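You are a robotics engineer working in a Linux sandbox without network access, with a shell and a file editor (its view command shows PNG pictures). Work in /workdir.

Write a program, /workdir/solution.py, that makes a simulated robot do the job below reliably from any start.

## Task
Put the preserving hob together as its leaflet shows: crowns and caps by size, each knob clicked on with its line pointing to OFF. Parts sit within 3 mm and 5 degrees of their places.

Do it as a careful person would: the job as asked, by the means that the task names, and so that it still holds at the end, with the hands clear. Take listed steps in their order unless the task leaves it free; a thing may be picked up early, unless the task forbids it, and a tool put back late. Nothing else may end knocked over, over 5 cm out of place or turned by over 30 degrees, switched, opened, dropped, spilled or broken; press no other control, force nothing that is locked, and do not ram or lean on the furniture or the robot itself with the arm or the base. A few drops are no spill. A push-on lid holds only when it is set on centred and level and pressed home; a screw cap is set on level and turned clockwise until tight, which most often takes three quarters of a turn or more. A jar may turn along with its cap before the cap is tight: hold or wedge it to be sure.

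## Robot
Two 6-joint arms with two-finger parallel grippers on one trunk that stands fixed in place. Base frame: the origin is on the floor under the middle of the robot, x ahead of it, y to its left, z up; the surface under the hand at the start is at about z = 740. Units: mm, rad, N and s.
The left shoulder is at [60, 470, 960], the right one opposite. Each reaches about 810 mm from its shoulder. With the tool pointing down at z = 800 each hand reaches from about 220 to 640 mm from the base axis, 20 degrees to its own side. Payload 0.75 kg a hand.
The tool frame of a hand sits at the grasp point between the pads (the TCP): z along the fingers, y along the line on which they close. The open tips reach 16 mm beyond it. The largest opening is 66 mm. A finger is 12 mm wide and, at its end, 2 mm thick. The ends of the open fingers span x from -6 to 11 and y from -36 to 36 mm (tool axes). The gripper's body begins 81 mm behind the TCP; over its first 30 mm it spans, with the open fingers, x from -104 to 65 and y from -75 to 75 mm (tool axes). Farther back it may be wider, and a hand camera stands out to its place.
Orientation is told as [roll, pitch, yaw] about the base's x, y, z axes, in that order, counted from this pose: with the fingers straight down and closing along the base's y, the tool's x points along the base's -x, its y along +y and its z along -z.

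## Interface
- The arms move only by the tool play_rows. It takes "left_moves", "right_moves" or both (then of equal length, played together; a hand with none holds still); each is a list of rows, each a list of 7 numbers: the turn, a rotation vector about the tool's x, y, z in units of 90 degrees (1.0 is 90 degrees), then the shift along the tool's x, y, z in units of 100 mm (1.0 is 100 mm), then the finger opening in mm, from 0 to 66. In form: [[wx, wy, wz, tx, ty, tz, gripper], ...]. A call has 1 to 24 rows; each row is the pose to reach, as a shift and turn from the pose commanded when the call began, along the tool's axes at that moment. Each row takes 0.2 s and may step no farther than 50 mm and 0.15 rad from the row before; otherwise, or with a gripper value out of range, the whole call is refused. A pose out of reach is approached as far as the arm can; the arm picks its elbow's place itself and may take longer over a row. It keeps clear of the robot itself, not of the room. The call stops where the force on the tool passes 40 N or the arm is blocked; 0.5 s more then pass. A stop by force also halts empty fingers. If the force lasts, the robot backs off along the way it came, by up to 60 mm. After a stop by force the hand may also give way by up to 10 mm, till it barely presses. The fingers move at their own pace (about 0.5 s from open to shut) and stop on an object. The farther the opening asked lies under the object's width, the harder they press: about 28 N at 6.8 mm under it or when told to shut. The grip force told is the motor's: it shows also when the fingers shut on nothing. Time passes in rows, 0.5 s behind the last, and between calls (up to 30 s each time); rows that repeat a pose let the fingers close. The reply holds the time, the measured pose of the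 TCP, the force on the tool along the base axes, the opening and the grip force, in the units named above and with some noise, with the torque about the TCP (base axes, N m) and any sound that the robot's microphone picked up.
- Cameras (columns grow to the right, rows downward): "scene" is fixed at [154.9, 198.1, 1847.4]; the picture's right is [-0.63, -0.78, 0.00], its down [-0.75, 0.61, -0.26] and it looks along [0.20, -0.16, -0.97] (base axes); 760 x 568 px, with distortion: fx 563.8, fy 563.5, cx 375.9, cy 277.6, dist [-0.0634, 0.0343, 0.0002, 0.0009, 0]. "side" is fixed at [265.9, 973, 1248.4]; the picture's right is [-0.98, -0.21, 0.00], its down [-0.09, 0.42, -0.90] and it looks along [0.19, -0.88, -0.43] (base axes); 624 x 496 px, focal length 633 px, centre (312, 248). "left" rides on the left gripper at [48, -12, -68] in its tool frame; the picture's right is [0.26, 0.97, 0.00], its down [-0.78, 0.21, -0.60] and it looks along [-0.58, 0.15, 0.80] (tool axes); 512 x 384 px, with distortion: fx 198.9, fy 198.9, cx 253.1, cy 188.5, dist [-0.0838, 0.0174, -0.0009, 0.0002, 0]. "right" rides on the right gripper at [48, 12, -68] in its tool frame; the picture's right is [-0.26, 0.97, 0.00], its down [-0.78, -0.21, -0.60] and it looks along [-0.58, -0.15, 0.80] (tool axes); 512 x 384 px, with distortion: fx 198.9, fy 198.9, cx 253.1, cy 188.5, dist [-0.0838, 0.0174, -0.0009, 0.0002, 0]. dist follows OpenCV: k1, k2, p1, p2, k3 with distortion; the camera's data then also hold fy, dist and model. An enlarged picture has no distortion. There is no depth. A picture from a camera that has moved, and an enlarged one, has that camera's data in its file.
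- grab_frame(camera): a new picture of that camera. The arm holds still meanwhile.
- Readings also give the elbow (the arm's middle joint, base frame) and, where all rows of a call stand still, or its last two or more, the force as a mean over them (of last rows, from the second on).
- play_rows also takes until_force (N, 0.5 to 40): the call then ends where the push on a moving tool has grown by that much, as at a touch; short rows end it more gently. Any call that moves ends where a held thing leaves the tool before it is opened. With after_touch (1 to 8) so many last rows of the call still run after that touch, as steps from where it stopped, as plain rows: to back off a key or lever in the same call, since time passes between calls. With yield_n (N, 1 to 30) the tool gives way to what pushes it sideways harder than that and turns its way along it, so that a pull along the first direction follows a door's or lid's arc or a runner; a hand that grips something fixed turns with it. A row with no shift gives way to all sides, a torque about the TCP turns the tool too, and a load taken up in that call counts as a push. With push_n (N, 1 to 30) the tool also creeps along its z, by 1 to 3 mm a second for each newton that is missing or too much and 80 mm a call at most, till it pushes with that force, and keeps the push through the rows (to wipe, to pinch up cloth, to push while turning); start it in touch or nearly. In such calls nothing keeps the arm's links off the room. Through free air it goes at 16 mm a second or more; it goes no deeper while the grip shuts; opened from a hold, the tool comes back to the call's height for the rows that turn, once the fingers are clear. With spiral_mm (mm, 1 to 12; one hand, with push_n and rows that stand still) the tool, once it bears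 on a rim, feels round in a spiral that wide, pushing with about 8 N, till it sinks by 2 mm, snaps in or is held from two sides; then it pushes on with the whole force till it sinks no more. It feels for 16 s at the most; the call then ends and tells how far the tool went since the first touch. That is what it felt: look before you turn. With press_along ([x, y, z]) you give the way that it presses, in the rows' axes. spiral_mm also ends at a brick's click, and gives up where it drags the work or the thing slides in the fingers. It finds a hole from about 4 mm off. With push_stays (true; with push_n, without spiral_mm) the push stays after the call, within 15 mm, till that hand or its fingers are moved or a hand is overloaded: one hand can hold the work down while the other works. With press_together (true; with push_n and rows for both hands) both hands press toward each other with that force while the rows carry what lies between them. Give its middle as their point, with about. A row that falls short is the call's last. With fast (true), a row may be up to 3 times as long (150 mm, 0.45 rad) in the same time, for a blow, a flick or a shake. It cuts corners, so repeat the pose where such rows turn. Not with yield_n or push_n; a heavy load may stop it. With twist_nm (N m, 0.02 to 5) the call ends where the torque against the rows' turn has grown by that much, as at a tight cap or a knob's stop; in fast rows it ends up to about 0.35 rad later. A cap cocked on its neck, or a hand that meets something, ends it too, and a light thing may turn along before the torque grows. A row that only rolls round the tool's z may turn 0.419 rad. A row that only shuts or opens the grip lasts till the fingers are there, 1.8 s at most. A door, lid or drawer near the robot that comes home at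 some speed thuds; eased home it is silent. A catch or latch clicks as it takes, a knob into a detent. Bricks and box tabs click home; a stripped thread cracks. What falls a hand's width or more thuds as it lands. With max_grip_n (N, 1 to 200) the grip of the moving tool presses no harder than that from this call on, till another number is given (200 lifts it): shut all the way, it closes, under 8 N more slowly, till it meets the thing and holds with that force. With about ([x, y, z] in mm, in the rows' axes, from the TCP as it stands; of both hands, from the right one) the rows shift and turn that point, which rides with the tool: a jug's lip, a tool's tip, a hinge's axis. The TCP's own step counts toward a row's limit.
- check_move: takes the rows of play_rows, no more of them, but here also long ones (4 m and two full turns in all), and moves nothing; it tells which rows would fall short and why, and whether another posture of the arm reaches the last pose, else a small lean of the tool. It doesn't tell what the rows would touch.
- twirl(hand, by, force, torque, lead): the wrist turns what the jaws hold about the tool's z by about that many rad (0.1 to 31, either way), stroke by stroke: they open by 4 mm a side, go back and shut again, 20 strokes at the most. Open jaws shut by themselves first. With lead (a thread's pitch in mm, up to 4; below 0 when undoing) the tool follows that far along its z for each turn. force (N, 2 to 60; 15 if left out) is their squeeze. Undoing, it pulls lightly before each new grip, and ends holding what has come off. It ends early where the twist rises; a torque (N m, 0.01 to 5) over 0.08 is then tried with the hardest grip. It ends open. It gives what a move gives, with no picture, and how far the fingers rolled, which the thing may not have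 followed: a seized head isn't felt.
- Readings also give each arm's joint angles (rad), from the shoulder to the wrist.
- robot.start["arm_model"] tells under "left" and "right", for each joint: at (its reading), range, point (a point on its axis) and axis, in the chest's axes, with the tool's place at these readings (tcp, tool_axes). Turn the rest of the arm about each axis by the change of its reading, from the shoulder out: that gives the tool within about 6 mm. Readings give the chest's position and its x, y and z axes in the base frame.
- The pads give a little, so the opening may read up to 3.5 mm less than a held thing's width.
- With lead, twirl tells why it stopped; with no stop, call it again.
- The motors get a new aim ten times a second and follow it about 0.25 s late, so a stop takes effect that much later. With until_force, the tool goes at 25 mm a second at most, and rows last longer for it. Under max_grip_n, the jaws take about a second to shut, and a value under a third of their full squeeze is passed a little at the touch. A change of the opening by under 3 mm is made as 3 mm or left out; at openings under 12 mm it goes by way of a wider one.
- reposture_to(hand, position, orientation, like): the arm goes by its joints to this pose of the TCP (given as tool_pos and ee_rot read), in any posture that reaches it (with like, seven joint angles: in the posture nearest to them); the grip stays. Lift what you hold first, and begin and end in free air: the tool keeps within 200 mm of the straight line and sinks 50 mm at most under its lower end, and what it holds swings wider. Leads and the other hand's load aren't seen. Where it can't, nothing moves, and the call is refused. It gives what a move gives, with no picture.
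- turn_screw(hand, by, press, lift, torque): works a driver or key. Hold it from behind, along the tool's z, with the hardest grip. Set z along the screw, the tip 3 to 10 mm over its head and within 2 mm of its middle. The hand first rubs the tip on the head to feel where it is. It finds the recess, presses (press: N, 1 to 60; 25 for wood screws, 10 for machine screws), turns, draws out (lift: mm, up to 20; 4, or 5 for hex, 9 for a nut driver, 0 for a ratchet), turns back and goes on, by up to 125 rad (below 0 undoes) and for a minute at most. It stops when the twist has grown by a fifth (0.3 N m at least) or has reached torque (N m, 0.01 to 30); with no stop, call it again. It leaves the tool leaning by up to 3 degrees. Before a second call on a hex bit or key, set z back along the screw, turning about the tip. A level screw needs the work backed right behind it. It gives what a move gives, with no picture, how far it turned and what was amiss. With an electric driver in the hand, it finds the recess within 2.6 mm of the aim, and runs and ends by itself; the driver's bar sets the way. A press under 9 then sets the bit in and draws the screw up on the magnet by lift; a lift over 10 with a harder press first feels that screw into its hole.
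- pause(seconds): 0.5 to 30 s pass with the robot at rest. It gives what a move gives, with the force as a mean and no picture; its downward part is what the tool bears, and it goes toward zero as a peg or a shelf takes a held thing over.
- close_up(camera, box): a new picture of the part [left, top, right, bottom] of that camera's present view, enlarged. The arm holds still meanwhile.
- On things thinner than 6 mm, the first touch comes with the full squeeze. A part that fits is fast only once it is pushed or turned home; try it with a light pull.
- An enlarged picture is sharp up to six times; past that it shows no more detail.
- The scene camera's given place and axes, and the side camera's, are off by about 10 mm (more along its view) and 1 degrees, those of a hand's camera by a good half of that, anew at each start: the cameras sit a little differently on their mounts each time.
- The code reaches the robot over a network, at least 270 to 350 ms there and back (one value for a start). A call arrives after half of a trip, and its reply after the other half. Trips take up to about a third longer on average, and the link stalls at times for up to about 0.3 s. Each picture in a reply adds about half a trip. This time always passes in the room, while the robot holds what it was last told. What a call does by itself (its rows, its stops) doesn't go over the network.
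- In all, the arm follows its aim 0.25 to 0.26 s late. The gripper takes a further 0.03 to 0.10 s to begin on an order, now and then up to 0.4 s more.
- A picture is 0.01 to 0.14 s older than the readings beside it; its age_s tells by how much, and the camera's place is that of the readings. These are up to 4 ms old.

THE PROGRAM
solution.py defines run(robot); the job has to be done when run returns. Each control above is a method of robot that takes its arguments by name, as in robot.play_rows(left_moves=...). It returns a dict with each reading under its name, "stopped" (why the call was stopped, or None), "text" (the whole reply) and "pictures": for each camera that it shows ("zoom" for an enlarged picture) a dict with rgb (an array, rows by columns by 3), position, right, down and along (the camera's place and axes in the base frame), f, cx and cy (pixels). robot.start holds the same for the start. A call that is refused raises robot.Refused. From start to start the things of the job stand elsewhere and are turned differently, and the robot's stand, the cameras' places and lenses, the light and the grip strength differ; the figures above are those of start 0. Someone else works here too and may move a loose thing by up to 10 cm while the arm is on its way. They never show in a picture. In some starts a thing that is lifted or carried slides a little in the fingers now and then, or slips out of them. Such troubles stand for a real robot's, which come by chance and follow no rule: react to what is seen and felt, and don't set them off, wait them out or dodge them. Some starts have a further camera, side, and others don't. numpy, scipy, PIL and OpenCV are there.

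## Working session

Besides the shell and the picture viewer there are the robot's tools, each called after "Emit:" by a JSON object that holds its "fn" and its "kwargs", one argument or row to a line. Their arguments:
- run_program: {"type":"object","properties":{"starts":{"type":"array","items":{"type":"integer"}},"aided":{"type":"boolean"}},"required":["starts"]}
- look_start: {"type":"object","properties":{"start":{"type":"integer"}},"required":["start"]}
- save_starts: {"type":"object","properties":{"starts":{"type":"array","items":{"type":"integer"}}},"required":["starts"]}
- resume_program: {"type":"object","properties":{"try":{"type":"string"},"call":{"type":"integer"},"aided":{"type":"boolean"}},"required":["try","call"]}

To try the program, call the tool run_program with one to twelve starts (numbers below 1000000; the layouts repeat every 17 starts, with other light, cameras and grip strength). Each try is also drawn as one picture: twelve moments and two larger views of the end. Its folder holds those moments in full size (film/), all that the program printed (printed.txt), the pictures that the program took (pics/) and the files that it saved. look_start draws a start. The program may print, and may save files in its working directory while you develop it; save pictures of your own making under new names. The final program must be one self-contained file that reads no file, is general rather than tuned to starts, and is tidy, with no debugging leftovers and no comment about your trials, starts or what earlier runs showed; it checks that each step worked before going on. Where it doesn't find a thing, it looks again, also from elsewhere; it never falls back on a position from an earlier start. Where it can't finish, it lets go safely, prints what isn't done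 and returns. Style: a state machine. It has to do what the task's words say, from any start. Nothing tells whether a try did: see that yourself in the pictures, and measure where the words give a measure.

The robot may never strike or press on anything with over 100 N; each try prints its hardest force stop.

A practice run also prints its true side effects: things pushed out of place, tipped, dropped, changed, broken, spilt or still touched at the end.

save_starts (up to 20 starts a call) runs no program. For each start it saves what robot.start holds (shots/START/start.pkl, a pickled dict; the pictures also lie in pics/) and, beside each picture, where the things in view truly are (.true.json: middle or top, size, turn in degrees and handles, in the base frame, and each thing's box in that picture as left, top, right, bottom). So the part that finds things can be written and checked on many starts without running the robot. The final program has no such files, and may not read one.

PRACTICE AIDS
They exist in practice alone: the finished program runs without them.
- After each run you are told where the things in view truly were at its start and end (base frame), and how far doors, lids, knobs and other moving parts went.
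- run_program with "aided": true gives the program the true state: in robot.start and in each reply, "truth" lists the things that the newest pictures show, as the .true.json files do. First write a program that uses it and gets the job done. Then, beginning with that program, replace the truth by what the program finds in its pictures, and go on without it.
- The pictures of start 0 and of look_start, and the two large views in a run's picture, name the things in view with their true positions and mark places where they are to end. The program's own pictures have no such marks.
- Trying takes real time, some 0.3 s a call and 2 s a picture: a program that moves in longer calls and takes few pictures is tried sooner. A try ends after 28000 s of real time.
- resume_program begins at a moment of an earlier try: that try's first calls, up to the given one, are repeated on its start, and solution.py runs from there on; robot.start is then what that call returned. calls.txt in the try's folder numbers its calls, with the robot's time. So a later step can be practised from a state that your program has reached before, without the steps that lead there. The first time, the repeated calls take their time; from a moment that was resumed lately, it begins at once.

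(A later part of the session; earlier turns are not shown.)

```bash
cd /workdir/dev; cat drops.py; cat dbg.py; cat build.py; wc -l ../src/*
```

```text
_rng=np.random.default_rng(int(_tm.time()*1000)%100000)
_dropped={}
def HOOK(job,name,state):
    if name=='grasp' and state==job.transport and not job.pivoted():
        k=job.kind.name.split()[-1]
        if _dropped.get(k,0)<1 and _rng.random()<.35:
            _dropped[k]=1
            arm=job.arm; job.aim=job.move.target
            points=np.vstack([hand_points(arm.width()),carry(job.held,part_points(job.kind))])
            path=job.world.route(arm.side,arm.hand(),job.over(job.kind.depth+16),points,job.world.prisms(job.move.part),16)
            up=_rng.uniform(.3,1)*(path[0,2,3]-arm.hand()[2,3])
            say('    HARNESS drop',k,round(up))
            arm.shift(pose(up*UP)@arm.hand()@spin(1,_rng.uniform(-.15,.15)),32)
            arm.grip(min(66,job.move.grasp.grip.width+12)); arm.shift(pose(25*UP)@arm.hand()); arm.grip(0)
            return job.mishap
    if name=='press' and not _dropped.get('b') and _rng.random()<.2:
        _dropped['b']=1; say('    HARNESS deaf'); return job.back_off
    return state
import pickle as _pk, time as _tm
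np.set_printoptions(suppress=True,linewidth=220,precision=1)
_LOG=None
def say(*a):
    print(*a,file=_LOG,flush=True)
def six(T): return twist(T)*[1,1,1,57.3,57.3,57.3]
class _Proxy:
    def __init__(s,r): s._r=r; s.start=r.start; s.Refused=r.Refused; s.n=0; s.clock=0; s.truth=r.start.get('truth'); s.truths=[(0,s.truth)]
    def __getattr__(s,name):
        f=getattr(s._r,name)
        def call(**k):
            r=f(**k); s.n+=1; s.clock=r.get('clock',s.clock)
            for p in (r.get('pictures') or {}).values(): p['index']=s.n+1
            if r.get('truth'): s.truth=r['truth']; s.truths.append((s.n,s.truth))
            if r.get('stopped'): say('    STOP',s.n,name,r['stopped'])
            snd=[l for l in r.get('text','').split('\n') if 'sound' in l.lower() or 'click' in l.lower() or 'thud' in l.lower() or 'hear' in l.lower()]
            if snd: say('    SOUND',s.n,snd)
            if name=='play_rows' and len(k)>1: say('    OPT',{a:b for a,b in k.items() if 'moves' not in a},' | '.join(l for l in r['text'].split('\n') if not l.startswith(('left_','right_','chest','clock')))[:400])
            return r
        return call
_WORLDS=[];_FITS=[];_MOVES=[];_STATE=[None]
def _record(tag,fit,shape_name,extra=''):
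    rec=dict(tag=tag,shape=shape_name,T=fit.T,good=fit.good,n=_R.n,views=[(v.picture['index'],v.T,getattr(v,'hand',None),v.project(carry(fit.T,p)).astype(np.float32)) for v,p,*_ in fit.matches])
    _FITS.append(rec); say(f'    {tag} #{len(_FITS)-1} pic{rec["views"][-1][0]} {shape_name} share {fit.share:.2f} n {fit.count} x {fit.x*[1,1,1,57.3,57.3,57.3]} {extra}')
_last=[None]
_Fit=Fit
class Fit(_Fit):
    def __init__(s,*a,**k): _Fit.__init__(s,*a,**k); _last[0]=s
def _wrap(name,after):
    f=globals()[name]
    def g(*a,**k):
        r=f(*a,**k); after(r,*a,**k); return r
    globals()[name]=g
_wrap('see_part',lambda r,arm,world,part,*a,**k:_record('stand',r[0],part.kind.name,f'lean {np.degrees(lean(r[0].T)):.1f}'))
_wrap('find_fallen',lambda r,view,kind,px,reach,*a,**k:say('    fallen?',kind.name,np.array(px),round(reach),f'share {r.share:.2f} n {r.count} at {r.T[:3,3]} lean {np.degrees(lean(r.T)):.0f}'))
_wrap('stands_there',lambda r,top,part,*a,**k:say('    stands',part.kind.name,part.seat,r,f'share {_last[0].share:.2f} x {_last[0].x*[1,1,1,57.3,57.3,57.3]}'))
_wrap('see_held',lambda r,arm,kind,held,*a,**k:_record('held',r[0],kind.name,f'w {arm.width()} lean {np.degrees(lean(r[0].T)):.1f}'))
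_wrap('see_hob',lambda r,arm,views,hob,*a,**k:_record('hob',_last[0],'hob','' if r is None else six(inv(hob)@r)))
_wrap('calibrate_arm',lambda r,arm,*a:say('    calib',arm.side,r,len(arm.calibration.sightings),six(arm.mount@inv(MOUNTS[arm.side])),np.abs(arm.calibration.values/Calibration.SPREAD).max().round(1)))
_meas=Job.measure
def _m(s,fit,views):
    r=_meas(s,fit,views); say('    OFF',six(r),_truth(s)); return r
Job.measure=_m
_sync=Arm.sync
def _s(s):
    h=s.hand(); d=s.droop.copy(); _sync(s); say('      sync',s.side,_R.n,s.synced,s.hand()[:3,3]-h[:3,3],d*1000)
Arm.sync=_s
_follow=Arm.follow
def _f(s,path,*a,**k):
    h0=s.hand(); q0=s.angles(s.reading()); r=_follow(s,path,*a,**k); h=s.hand()
    _MOVES.append(dict(n=_R.n,side=s.side,q0=q0,q=s.angles(s.reading()),cmd=s.angles(s.command),want=s.calibration.joints(path[-1:])[0],trend=s.trend.copy(),free=k.get('free',True),w=s.width(),state=_STATE[0],F=s.reply[s.side+'_wrist_force'],joints=s.reply[s.side+'_joint angles']))
    say(f'      mv {_R.n} d {path[-1][:3,3]-h0[:3,3]} miss {np.r_[h[:3,3]-path[-1][:3,3],six(h@inv(path[-1]))[3:]]} F {np.array(s.reply[s.side+"_wrist_force"])} w {s.width()}', (f'h {_JOB.height():.1f} '+_truth(_JOB)[5:]) if _STATE[0][0] in('lower','press') else ''); return r
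Arm.follow=_f
_NAMES={'mixer tube':TUBE,'pan support':SUPPORT,'hob knob':KNOB}
for _s,_a,_b in zip(BURNERS,CROWNS,CAPS): _NAMES[_s+' burner crown']=_a; _NAMES[_s+' burner cap']=_b
def _truth(job):
    if not _R.truth or job.move is None: return ''
    hob=[t for t in _R.start['truth'] if t['name']=='preserving hob']
    if not hob: return ''
    c=np.r_[np.array(hob[0]['centre'][:2])+[0,10],TABLE]; m=job.move; l=carry(inv(job.world.hob),[m.target[:3,3]])[0]
    ts=[t for t in _R.truth if _NAMES.get(t['name']) is m.part.kind]
    if not ts: return 'no truth'
    t=min(ts,key=lambda t:np.linalg.norm(np.array(t['centre'][:2])-c[:2]-l[:2]))
    return f"TRUTH off {np.r_[t['centre'][:2],t['foot_top_z'][0]]-c-l} tilt {t['tilt']} yaw {t['yaw']}"
def run(robot):
    global _LOG,_R,_JOB
    _LOG=open('log.txt','w'); _R=_Proxy(robot); _JOB=job=Job(_R); state=job.start; t0=_tm.time(); _sb=0
    try:
        while state:
            name=state.__name__; m=job.move; _STATE[0]=(name,m and m.part.kind.name,job.held is not None)
            say(f'[{_R.n} {_R.clock:.0f}s {_tm.time()-t0:.0f}r] {name}', f'{m.part.kind.name} {m.side} tilt {np.degrees(lean(m.source@m.grasp.T@DOWN)):.0f} from {m.source[:3,3]} to {m.target[:3,3]} seat {m.seat} cost {m.cost:.1f}' if name=='approach' else '')
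            if name=='choose': w=job.world; _WORLDS.append(dict(n=_R.n,hob=w.hob,leaflet=w.leaflet,front=w.front,parts=[(KINDS.index(p.kind),p.T,p.seat,p.relays) for p in w.parts],cal={k:a.calibration.values.copy() for k,a in job.arms.items()}))
            try: state=state()
            except robot.Refused as e:
                say('    REFUSED',e); state=job.setback(job.let_go if job.move else job.start)
            if _R.clock>globals().get('CAP',3000) or _tm.time()-t0>9000: print('CAPPED'); break
            if globals().get('HOOK'): state=HOOK(job,name,state)
            if name=='survey': say('    loose',len([p for p in job.world.parts if p.seat is None]),'seated',len([p for p in job.world.parts if p.seat is not None]))
            if name in('inspect',): say('   ',_truth(job))
            if job.setbacks>_sb: _sb=job.setbacks; say('    SETBACK',_sb,'in',name,'->',state and state.__name__); print('setback',name,m and m.part.kind.name,_R.n)
    finally:
        _pk.dump(dict(fits=_FITS,moves=_MOVES,truths=_R.truths,hob=job.world and job.world.hob,worlds=_WORLDS),open('dbg.pkl','wb'))
        print('time',_R.clock,round(_tm.time()-t0),'setbacks',job.setbacks)
import sys,glob
src=''.join(open(f).read() for f in sorted(glob.glob('/workdir/src/[a-z]_*.py')))
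for f in sys.argv[1:]: src+='\n\n'+open('/workdir/dev/'+f).read()
open('/workdir/solution.py','w').write(src)
  145 ../src/a_geom.py
  173 ../src/b_view.py
  164 ../src/c_things.py
   90 ../src/d_arm.py
  303 ../src/e_scene.py
  203 ../src/f_move.py
  308 ../src/g_plan.py
  122 ../src/h_look.py
  419 ../src/j_job.py
 1927 total
```

```bash
cd /workdir/src; cat j_job.py
```

```text
# ---------------------------------------------------------------- the job

MOST_SETBACKS = 40      # in the whole job
MOST_TRIES = 4          # at placing a part without gripping it anew


class Job:
    """A state machine: each state is a method that does its step, checks it and returns the next state."""

    def __init__(self, robot):
        self.robot = robot
        self.arms = {side: Arm(robot, side) for side in SHOULDERS}
        self.scene = SceneCamera(robot)
        self.hints = []             # where the hand cameras have seen something like the hob
        self.world = None
        self.top = None             # the newest view from above
        self.progress = 0           # how far the job had got in it
        self.traces = False         # where it has changed while the job got no further
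        self.step = STEPS[0]        # the step of the leaflet that is in hand
        self.doubted = []           # seated parts that need a closer look
        self.searched = False       # whether the hand cameras have looked for what is missing
        self.move = None
        self.held = None            # the part's pose in the hand
        self.aim = None             # the move's target as the moving arm sees it
        self.tries = self.setbacks = 0

    def run(self):
        state = self.start
        while state:
            try:
                state = state()
            except (self.robot.Refused, ValueError):      # a refused call, or a fit without a solution
                state = self.setback(self.let_go if self.move else self.start)

    # ---- helpers

    @property
    def arm(self):
        return self.arms[self.move.side]

    @property
    def kind(self):
        return self.move.part.kind

    def setback(self, state, weight=1):
        self.setbacks += weight
        return state if self.setbacks < MOST_SETBACKS else self.give_up

    def snagged(self, T, state):
        """A setback with the part at T: from now on other ways of holding it there are preferred."""
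        self.world.snags.append(T @ self.move.grasp.T)
        return self.setback(state)

    def travel(self, arm, end, step=42.):
        """Take a hand, with what it holds, up, across and down to a pose."""
        points, carried, margin = hand_points(max(arm.width(), arm.opening)), None, 16
        if self.held is not None:
            points = np.vstack([points, carry(self.held, part_points(self.kind))])
            carried, margin = self.move.part, 16 + 10 * self.tries
        if not arm.synced:
            arm.sync()
        path = self.world.route(arm.side, arm.hand(), end, points, self.world.prisms(carried), margin)
        if path[0, 2, 3] - arm.hand()[2, 3] > 3 and not arm.shift(path[0], step):
            return False
        return arm.follow(path, step) and (path[-1, 2, 3] - end[2, 3] < 3 or arm.shift(end, step))

    def park(self, but=None):
        for arm in self.arms.values():
            for _ in range(3):
                if arm is not but and apart(arm.hand(), arm.parking()) > 30:
                    self.travel(arm, arm.parking())

    def above(self, T, margin):
        """The hand's pose that has the fingertips by a margin higher than the part at T, ready to grasp it."""
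        hand = T @ self.move.grasp.T
        return pose((top_of(self.kind, T) + margin - hand[2, 3]) * UP) @ hand

    def over(self, height, aside=(0, 0)):
        """The hand's pose that has the held part at a height over its target."""
        hand = pose((*aside, height)) @ self.aim @ inv(self.held)
        return self.arm.within_reach(hand, self.held[:3, 3])

    def height(self):
        """Of the held part over its target."""
        return (self.arm.hand() @ self.held - self.aim)[2, 3]

    def holding(self):
        return self.arm.opening == 0 and -5 < self.arm.width() - self.move.grasp.grip.width < 2.5

    def pivoted(self):
        """Whether the part has turned in the hand since the move was planned."""
        return np.linalg.norm(twist(self.held @ self.move.grasp.T)[3:]) > .1

    def look_at_held(self):
        """Bring the part's pose in the hand up to date, as far as it can be seen. Gives the fit and the views."""
        fit, views = see_held(self.arm, self.kind, self.held, self.world.blockers(self.arm.hand(), self.move.part))
        if fit.share > .5:
            self.held = inv(views[-1].hand) @ fit.T
        return fit, views

    def measure(self, fit, views):
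        """Find the target in the views; gives the pose of the fitted part in the target's frame."""
        move, world = self.move, self.world
        on_hand = inv(views[-1].hand) @ fit.T
        hob = see_hob(self.arm, views, world.hob, world.things(move.target, move.part) + [(self.kind.shape, fit.T)])
        self.aim = move.target if hob is None else hob @ inv(world.hob) @ move.target
        return inv(self.aim) @ self.arm.calibration.hand(views[-1].q) @ on_hand

    def sink(self, start, floor, aside=(0, 0)):
        """Lower the held part step by step until it is at the floor's height or rests on something."""
        goal = start
        while goal > floor - 3:
            goal = max(min(goal, self.height()) - 7, floor - 3)
            if not self.arm.shift(self.over(goal, aside), 4, free=False):
                return False
            if self.height() > max(goal + 3.5, floor + 4):
                break
        return True

    # ---- getting ready

    def start(self):
        """Take both arms out of the scene camera's sight."""
        for arm in self.arms.values():
            arm.sync()
            if not arm.swing(arm.parking()):
                return self.setback(self.start)
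        return self.find_hob

    def find_hob(self):
        """Find the hob, the leaflet and the table's edge with the scene camera."""
        hob = self.scene.calibrate(self.hints)
        if hob is None:
            return self.setback(self.seek_hob, 10)
        top = self.scene.overview()
        self.world = World(self.arms, hob, find_leaflet(top, hob), table_front(top, hob))
        return self.calibrate

    def seek_hob(self):
        """Look for the hob from elsewhere, with the hand cameras."""
        self.hints = []
        for arm in self.arms.values():
            for end in lookout_poses(arm.side):
                arm.swing(end)
                self.hints += rough_hob(arm.look())
            arm.swing(arm.parking())
        return self.start

    def calibrate(self):
        """Let each hand camera see the hob from several sides, to learn where the hands truly are."""
        for arm in self.arms.values():
            views = []
            for end in sight_poses(arm.side, self.world.hob):
                arm.swing(pose(-5 * (self.setbacks % 4) * UP) @ end)
                views.append(arm.look())
            done = calibrate_arm(arm, views, self.world.hob)
            arm.swing(arm.parking())
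            if not done:
                return self.setback(self.calibrate)
        return self.survey

    # ---- keeping track of the parts

    def survey(self):
        """Find the loose parts anew with the scene camera: those that stand, then those that have fallen."""
        self.park()
        world, before, self.top = self.world, self.top, self.scene.overview()
        known, world.parts = world.loose(), [part for part in world.parts if part.seat is not None]
        world.admit(standing_parts(self.top, world))
        for part in world.loose():
            part.relays = max([other.relays for other in known if apart(other.T, part.T) < 20], default=0)
        last, self.progress = self.progress, 2 * len(world.parts) - len(world.loose())
        self.searched &= bool(world.missing())
        if before and self.progress <= last:
            self.traces = self.traces | changes(self.top, before)
        world.admit(known)
        if world.missing():
            world.admit(fallen_parts(self.top, self.traces, world))
        return self.choose

    def search(self):
        """Look for missing parts from close above with the hand cameras."""
        world, self.searched = self.world, True
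        for arm in self.arms.values():
            self.park(but=arm)
            arm.opening = OPEN
            for end in search_poses(arm.side):
                if world.missing() and self.travel(arm, end):
                    whole = arm.look()
                    top = from_above([arm.look_closer(whole, whole.on_plane([(20, 0), (490, 280)], TABLE))])
                    world.admit(standing_parts(top, world))
        world.phantoms = []
        return self.survey

    def choose(self):
        """Pick the easiest move of the leaflet's present step; a part that has been moved before goes first."""
        world = self.world
        step = next((step for step in STEPS if any(world.free_seats(kind) for kind in step)), None)
        if step is not self.step:
            self.step = step
            return self.verify
        if step is None:
            return None
        if world.missing() and not self.searched:
            return self.search
        due = [part for part in world.loose() if part.kind in step]
        begun = [part for part in due if part.relays or world.astray(part)]
        self.move = (world.best_move(begun) or world.best_move(due) or world.make_room(due)
                     or world.best_move(due, bold=True))
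        if self.move is None:
            for part in due:
                world.lose(part)
            world.phantoms += due
            self.searched = False
            return self.setback(self.survey, 5)
        self.tries = 0
        return self.approach

    def verify(self):
        """Between the steps, see that all seated parts that show from above are still in place."""
        seated = [part for part in self.world.parts if part.seat is not None]
        covered = lambda part: part.kind in [TUBE] + CROWNS and any(
            apart(other.T, part.T) < 10 and other.T[2, 3] > part.T[2, 3] for other in seated)
        self.doubted = [part for part in seated if not covered(part) and not stands_there(self.top, part, self.world)]
        return self.review

    def review(self):
        """Take a hand camera to the next seated part that is in doubt."""
        if not self.doubted:
            self.park()
            return self.choose
        self.move = self.doubted.pop().move
        self.park(but=self.arm)
        self.aim = self.move.target
        hand = self.aim @ self.move.grasp.T
        self.travel(self.arm, pose((TABLE + DECK + SUPPORT.height + 22 - hand[2, 3]) * UP) @ hand)
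        return self.inspect

    # ---- moving one part

    def approach(self):
        """Bring the open hand over the part and find it from there, twice."""
        move, arm, world = self.move, self.arm, self.world
        self.park(but=arm)
        arm.opening = move.opening(WIDE)
        tilt = .01 if lean(move.source) < .03 else .08
        for margin, doubt in ((48, 6), (20, 3)):
            if not (self.travel(arm, self.above(move.source, margin)) if doubt > 3
                    else arm.shift(self.above(move.source, margin))):
                return self.snagged(move.source, self.survey)
            fit, _ = see_part(arm, world, move.part, move.source, doubt, tilt)
            if fit.share < .5:
                world.lose(move.part)
                world.phantoms.append(move.part)
                return self.snagged(move.source, self.survey)
            if not alike(move.source, fit.T):
                move.part.T = fit.T
                return self.snagged(move.source, self.choose)
            move.source = fit.T
        return self.grasp

    def grasp(self):
        """Go down round the part, shut the fingers, lift it and see how it sits in them."""
        move, arm = self.move, self.arm
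        hand = move.source @ move.grasp.T
        if not (arm.settle(self.above(move.source, 6), (1.3, 1.3, 3, .02), 5) and arm.shift(hand, 10, free=False)):
            return self.snagged(move.source, self.let_go)
        if arm.hand()[2, 3] - hand[2, 3] > 7.5 or not arm.settle(hand, (1.4, 1.4, 1.6, .03), 4):
            return self.snagged(move.source, self.let_go)
        held = inv(arm.hand()) @ move.source
        self.held = pose((0, -carry(held, [move.grasp.grip.point])[0, 1], 0)) @ held
        arm.grip(0)
        arm.heard = ''
        if not self.holding():
            return self.snagged(move.source, self.let_go)
        if not arm.shift(pose((30 if self.kind is SUPPORT else 20) * UP) @ hand, 10):
            return self.mishap
        self.look_at_held()
        return self.transport

    def transport(self):
        if self.pivoted():
            return self.replan
        self.aim = self.move.target
        return self.align if self.travel(self.arm, self.over(self.kind.depth + 16), 32) else self.mishap

    def replan(self):
        """Choose the target anew for the part as it now sits in the hand; after too many tries, on the table."""
        move = self.move
        move.grasp = Grasp(inv(self.held), move.grasp.grip)
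        other = self.world.plan(move.part, holding=move, direct=self.tries < MOST_TRIES)
        if other is None:
            move.target, move.seat = move.source, None
        self.move = other or move
        return self.transport

    def align(self):
        """Over the target, see both the part in the hand and the hob."""
        self.measure(*self.look_at_held())
        return self.replan if self.pivoted() else self.lower

    def lower(self):
        """Let the part sink onto its target; where it catches on a rim, lift it a little and try again."""
        arm, seated = self.arm, self.move.seat is not None
        depth, floor = (self.kind.depth, self.kind.let_go) if seated else (0, 0)
        rim = depth
        for hop in range(5):
            aside = .5 * (hop > 1) * np.array([np.cos(2.1 * hop), np.sin(2.1 * hop)])
            if not (arm.shift(self.over(rim + (6 if hop else 9)), 10)
                    and arm.settle(self.over(rim + 3.5, aside), (.8, .8, 1.5, .015), 3, self.held[:3, 3])
                    and self.sink(rim + 2, floor, aside) and self.holding()):
                return self.mishap
            if not seated:
                arm.relax()
                return self.release
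            if self.height() < floor + 4.2:
                return self.check
            rim = min(depth, self.height())
        return self.back_off

    def check(self):
        """Before letting go, see that the part is in its seat."""
        held = self.held
        fit, views = self.look_at_held()
        off = self.measure(fit, views)
        middle = carry(off, [self.kind.height / 2 * UP])[0]
        if fit.share > .6 and (np.linalg.norm(middle[:2]) > 3.5 or off[2, 3] > self.kind.let_go + 4.5):
            return self.back_off
        self.held = held
        return self.press if self.kind is KNOB else self.release

    def press(self):
        """Push the knob down until it clicks."""
        arm = self.arm
        for depth in np.arange(10, 60, 4):
            if arm.clicked() or arm.push() > 33 or not arm.shift(self.over(-depth), 5, free=False):
                break
        arm.relax()
        return self.release if arm.clicked() else self.back_off

    def release(self):
        move, part = self.move, self.move.part
        self.arm.grip(move.opening(NARROW))
        self.held = None
        part.T, part.seat, part.move = move.target, move.seat, move
        part.relays += move.seat is None
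        self.arm.shift(pose((self.above(self.aim, 18) - self.arm.hand())[2, 3] * UP) @ self.arm.hand(), 15)
        return self.survey if move.seat is None else self.inspect

    def inspect(self):
        """With the hand clear, measure how the part sits; one that is amiss counts as loose again."""
        part, world = self.move.part, self.world
        self.arm.grip(OPEN)
        fit, views = see_part(self.arm, world, part, self.aim, 3, .04)
        off = self.measure(fit, views)
        turned = abs(wrap(heading(off), 2 * np.pi / part.kind.symmetry)) if part.kind.symmetry else 0
        tilted = lean(off) > (.03 if part.kind is SUPPORT else .075)
        if fit.share < .5:
            world.lose(part)
            return self.setback(self.survey)
        if part.seat is None or np.linalg.norm(off[:2, 3]) > 2.7 or abs(off[2, 3] - .5) > 2.2 or tilted or turned > .07:
            part.T, part.seat = self.move.target @ off, None
            return self.snagged(self.move.target, self.choose)
        return self.review if self.doubted else self.survey

    # ---- when a step has not worked

    def back_off(self):
        """Lift the part off its target for another try."""
        self.arm.shift(self.over(self.kind.depth + 14), 10)
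        return self.retry(self.align) if self.holding() else self.mishap

    def mishap(self):
        """A move was stopped or blocked: go on if the part is still in the hand."""
        if not self.holding():
            return self.setback(self.let_go)
        self.arm.shift(pose(20 * UP) @ self.arm.hand(), 10)
        self.look_at_held()
        return self.retry(self.transport)

    def retry(self, state):
        self.tries += 1
        if self.tries > MOST_TRIES + 2:
            return self.setback(self.let_go)
        return self.snagged(self.move.target, self.replan) if self.tries == MOST_TRIES else state

    def free_hand(self):
        """Set down whatever the hand holds, right where it is, open the fingers and rise."""
        arm = self.arm
        if self.held is not None and self.holding():
            self.aim = arm.hand() @ self.held
            self.sink(0, TABLE - bottom_of(self.kind, self.aim))
        if self.held is not None:
            self.world.lose(self.move.part)
        self.held = None
        arm.grip(self.move.opening(WIDE))
        arm.shift(pose(35 * UP) @ arm.hand(), 15)

    def let_go(self):
        self.free_hand()
        return self.survey

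    def give_up(self):
        try:
            if self.move:
                self.free_hand()
                self.park()
        except (self.robot.Refused, ValueError):
            print('The arms could not be taken clear.')
        for kind in KINDS:
            count = len(self.world.free_seats(kind) if self.world else kind.seats)
            if count:
                print(f'Not done: {count} x {kind.name} not in place.')


def run(robot):
    Job(robot).run()
```

```bash
cd /workdir/dev; python3 build.py dbg.py drops.py; python3 -c "import ast;ast.parse(open('/workdir/solution.py').read())"; wc -l ../solution.py
```

```text
2032 ../solution.py
```

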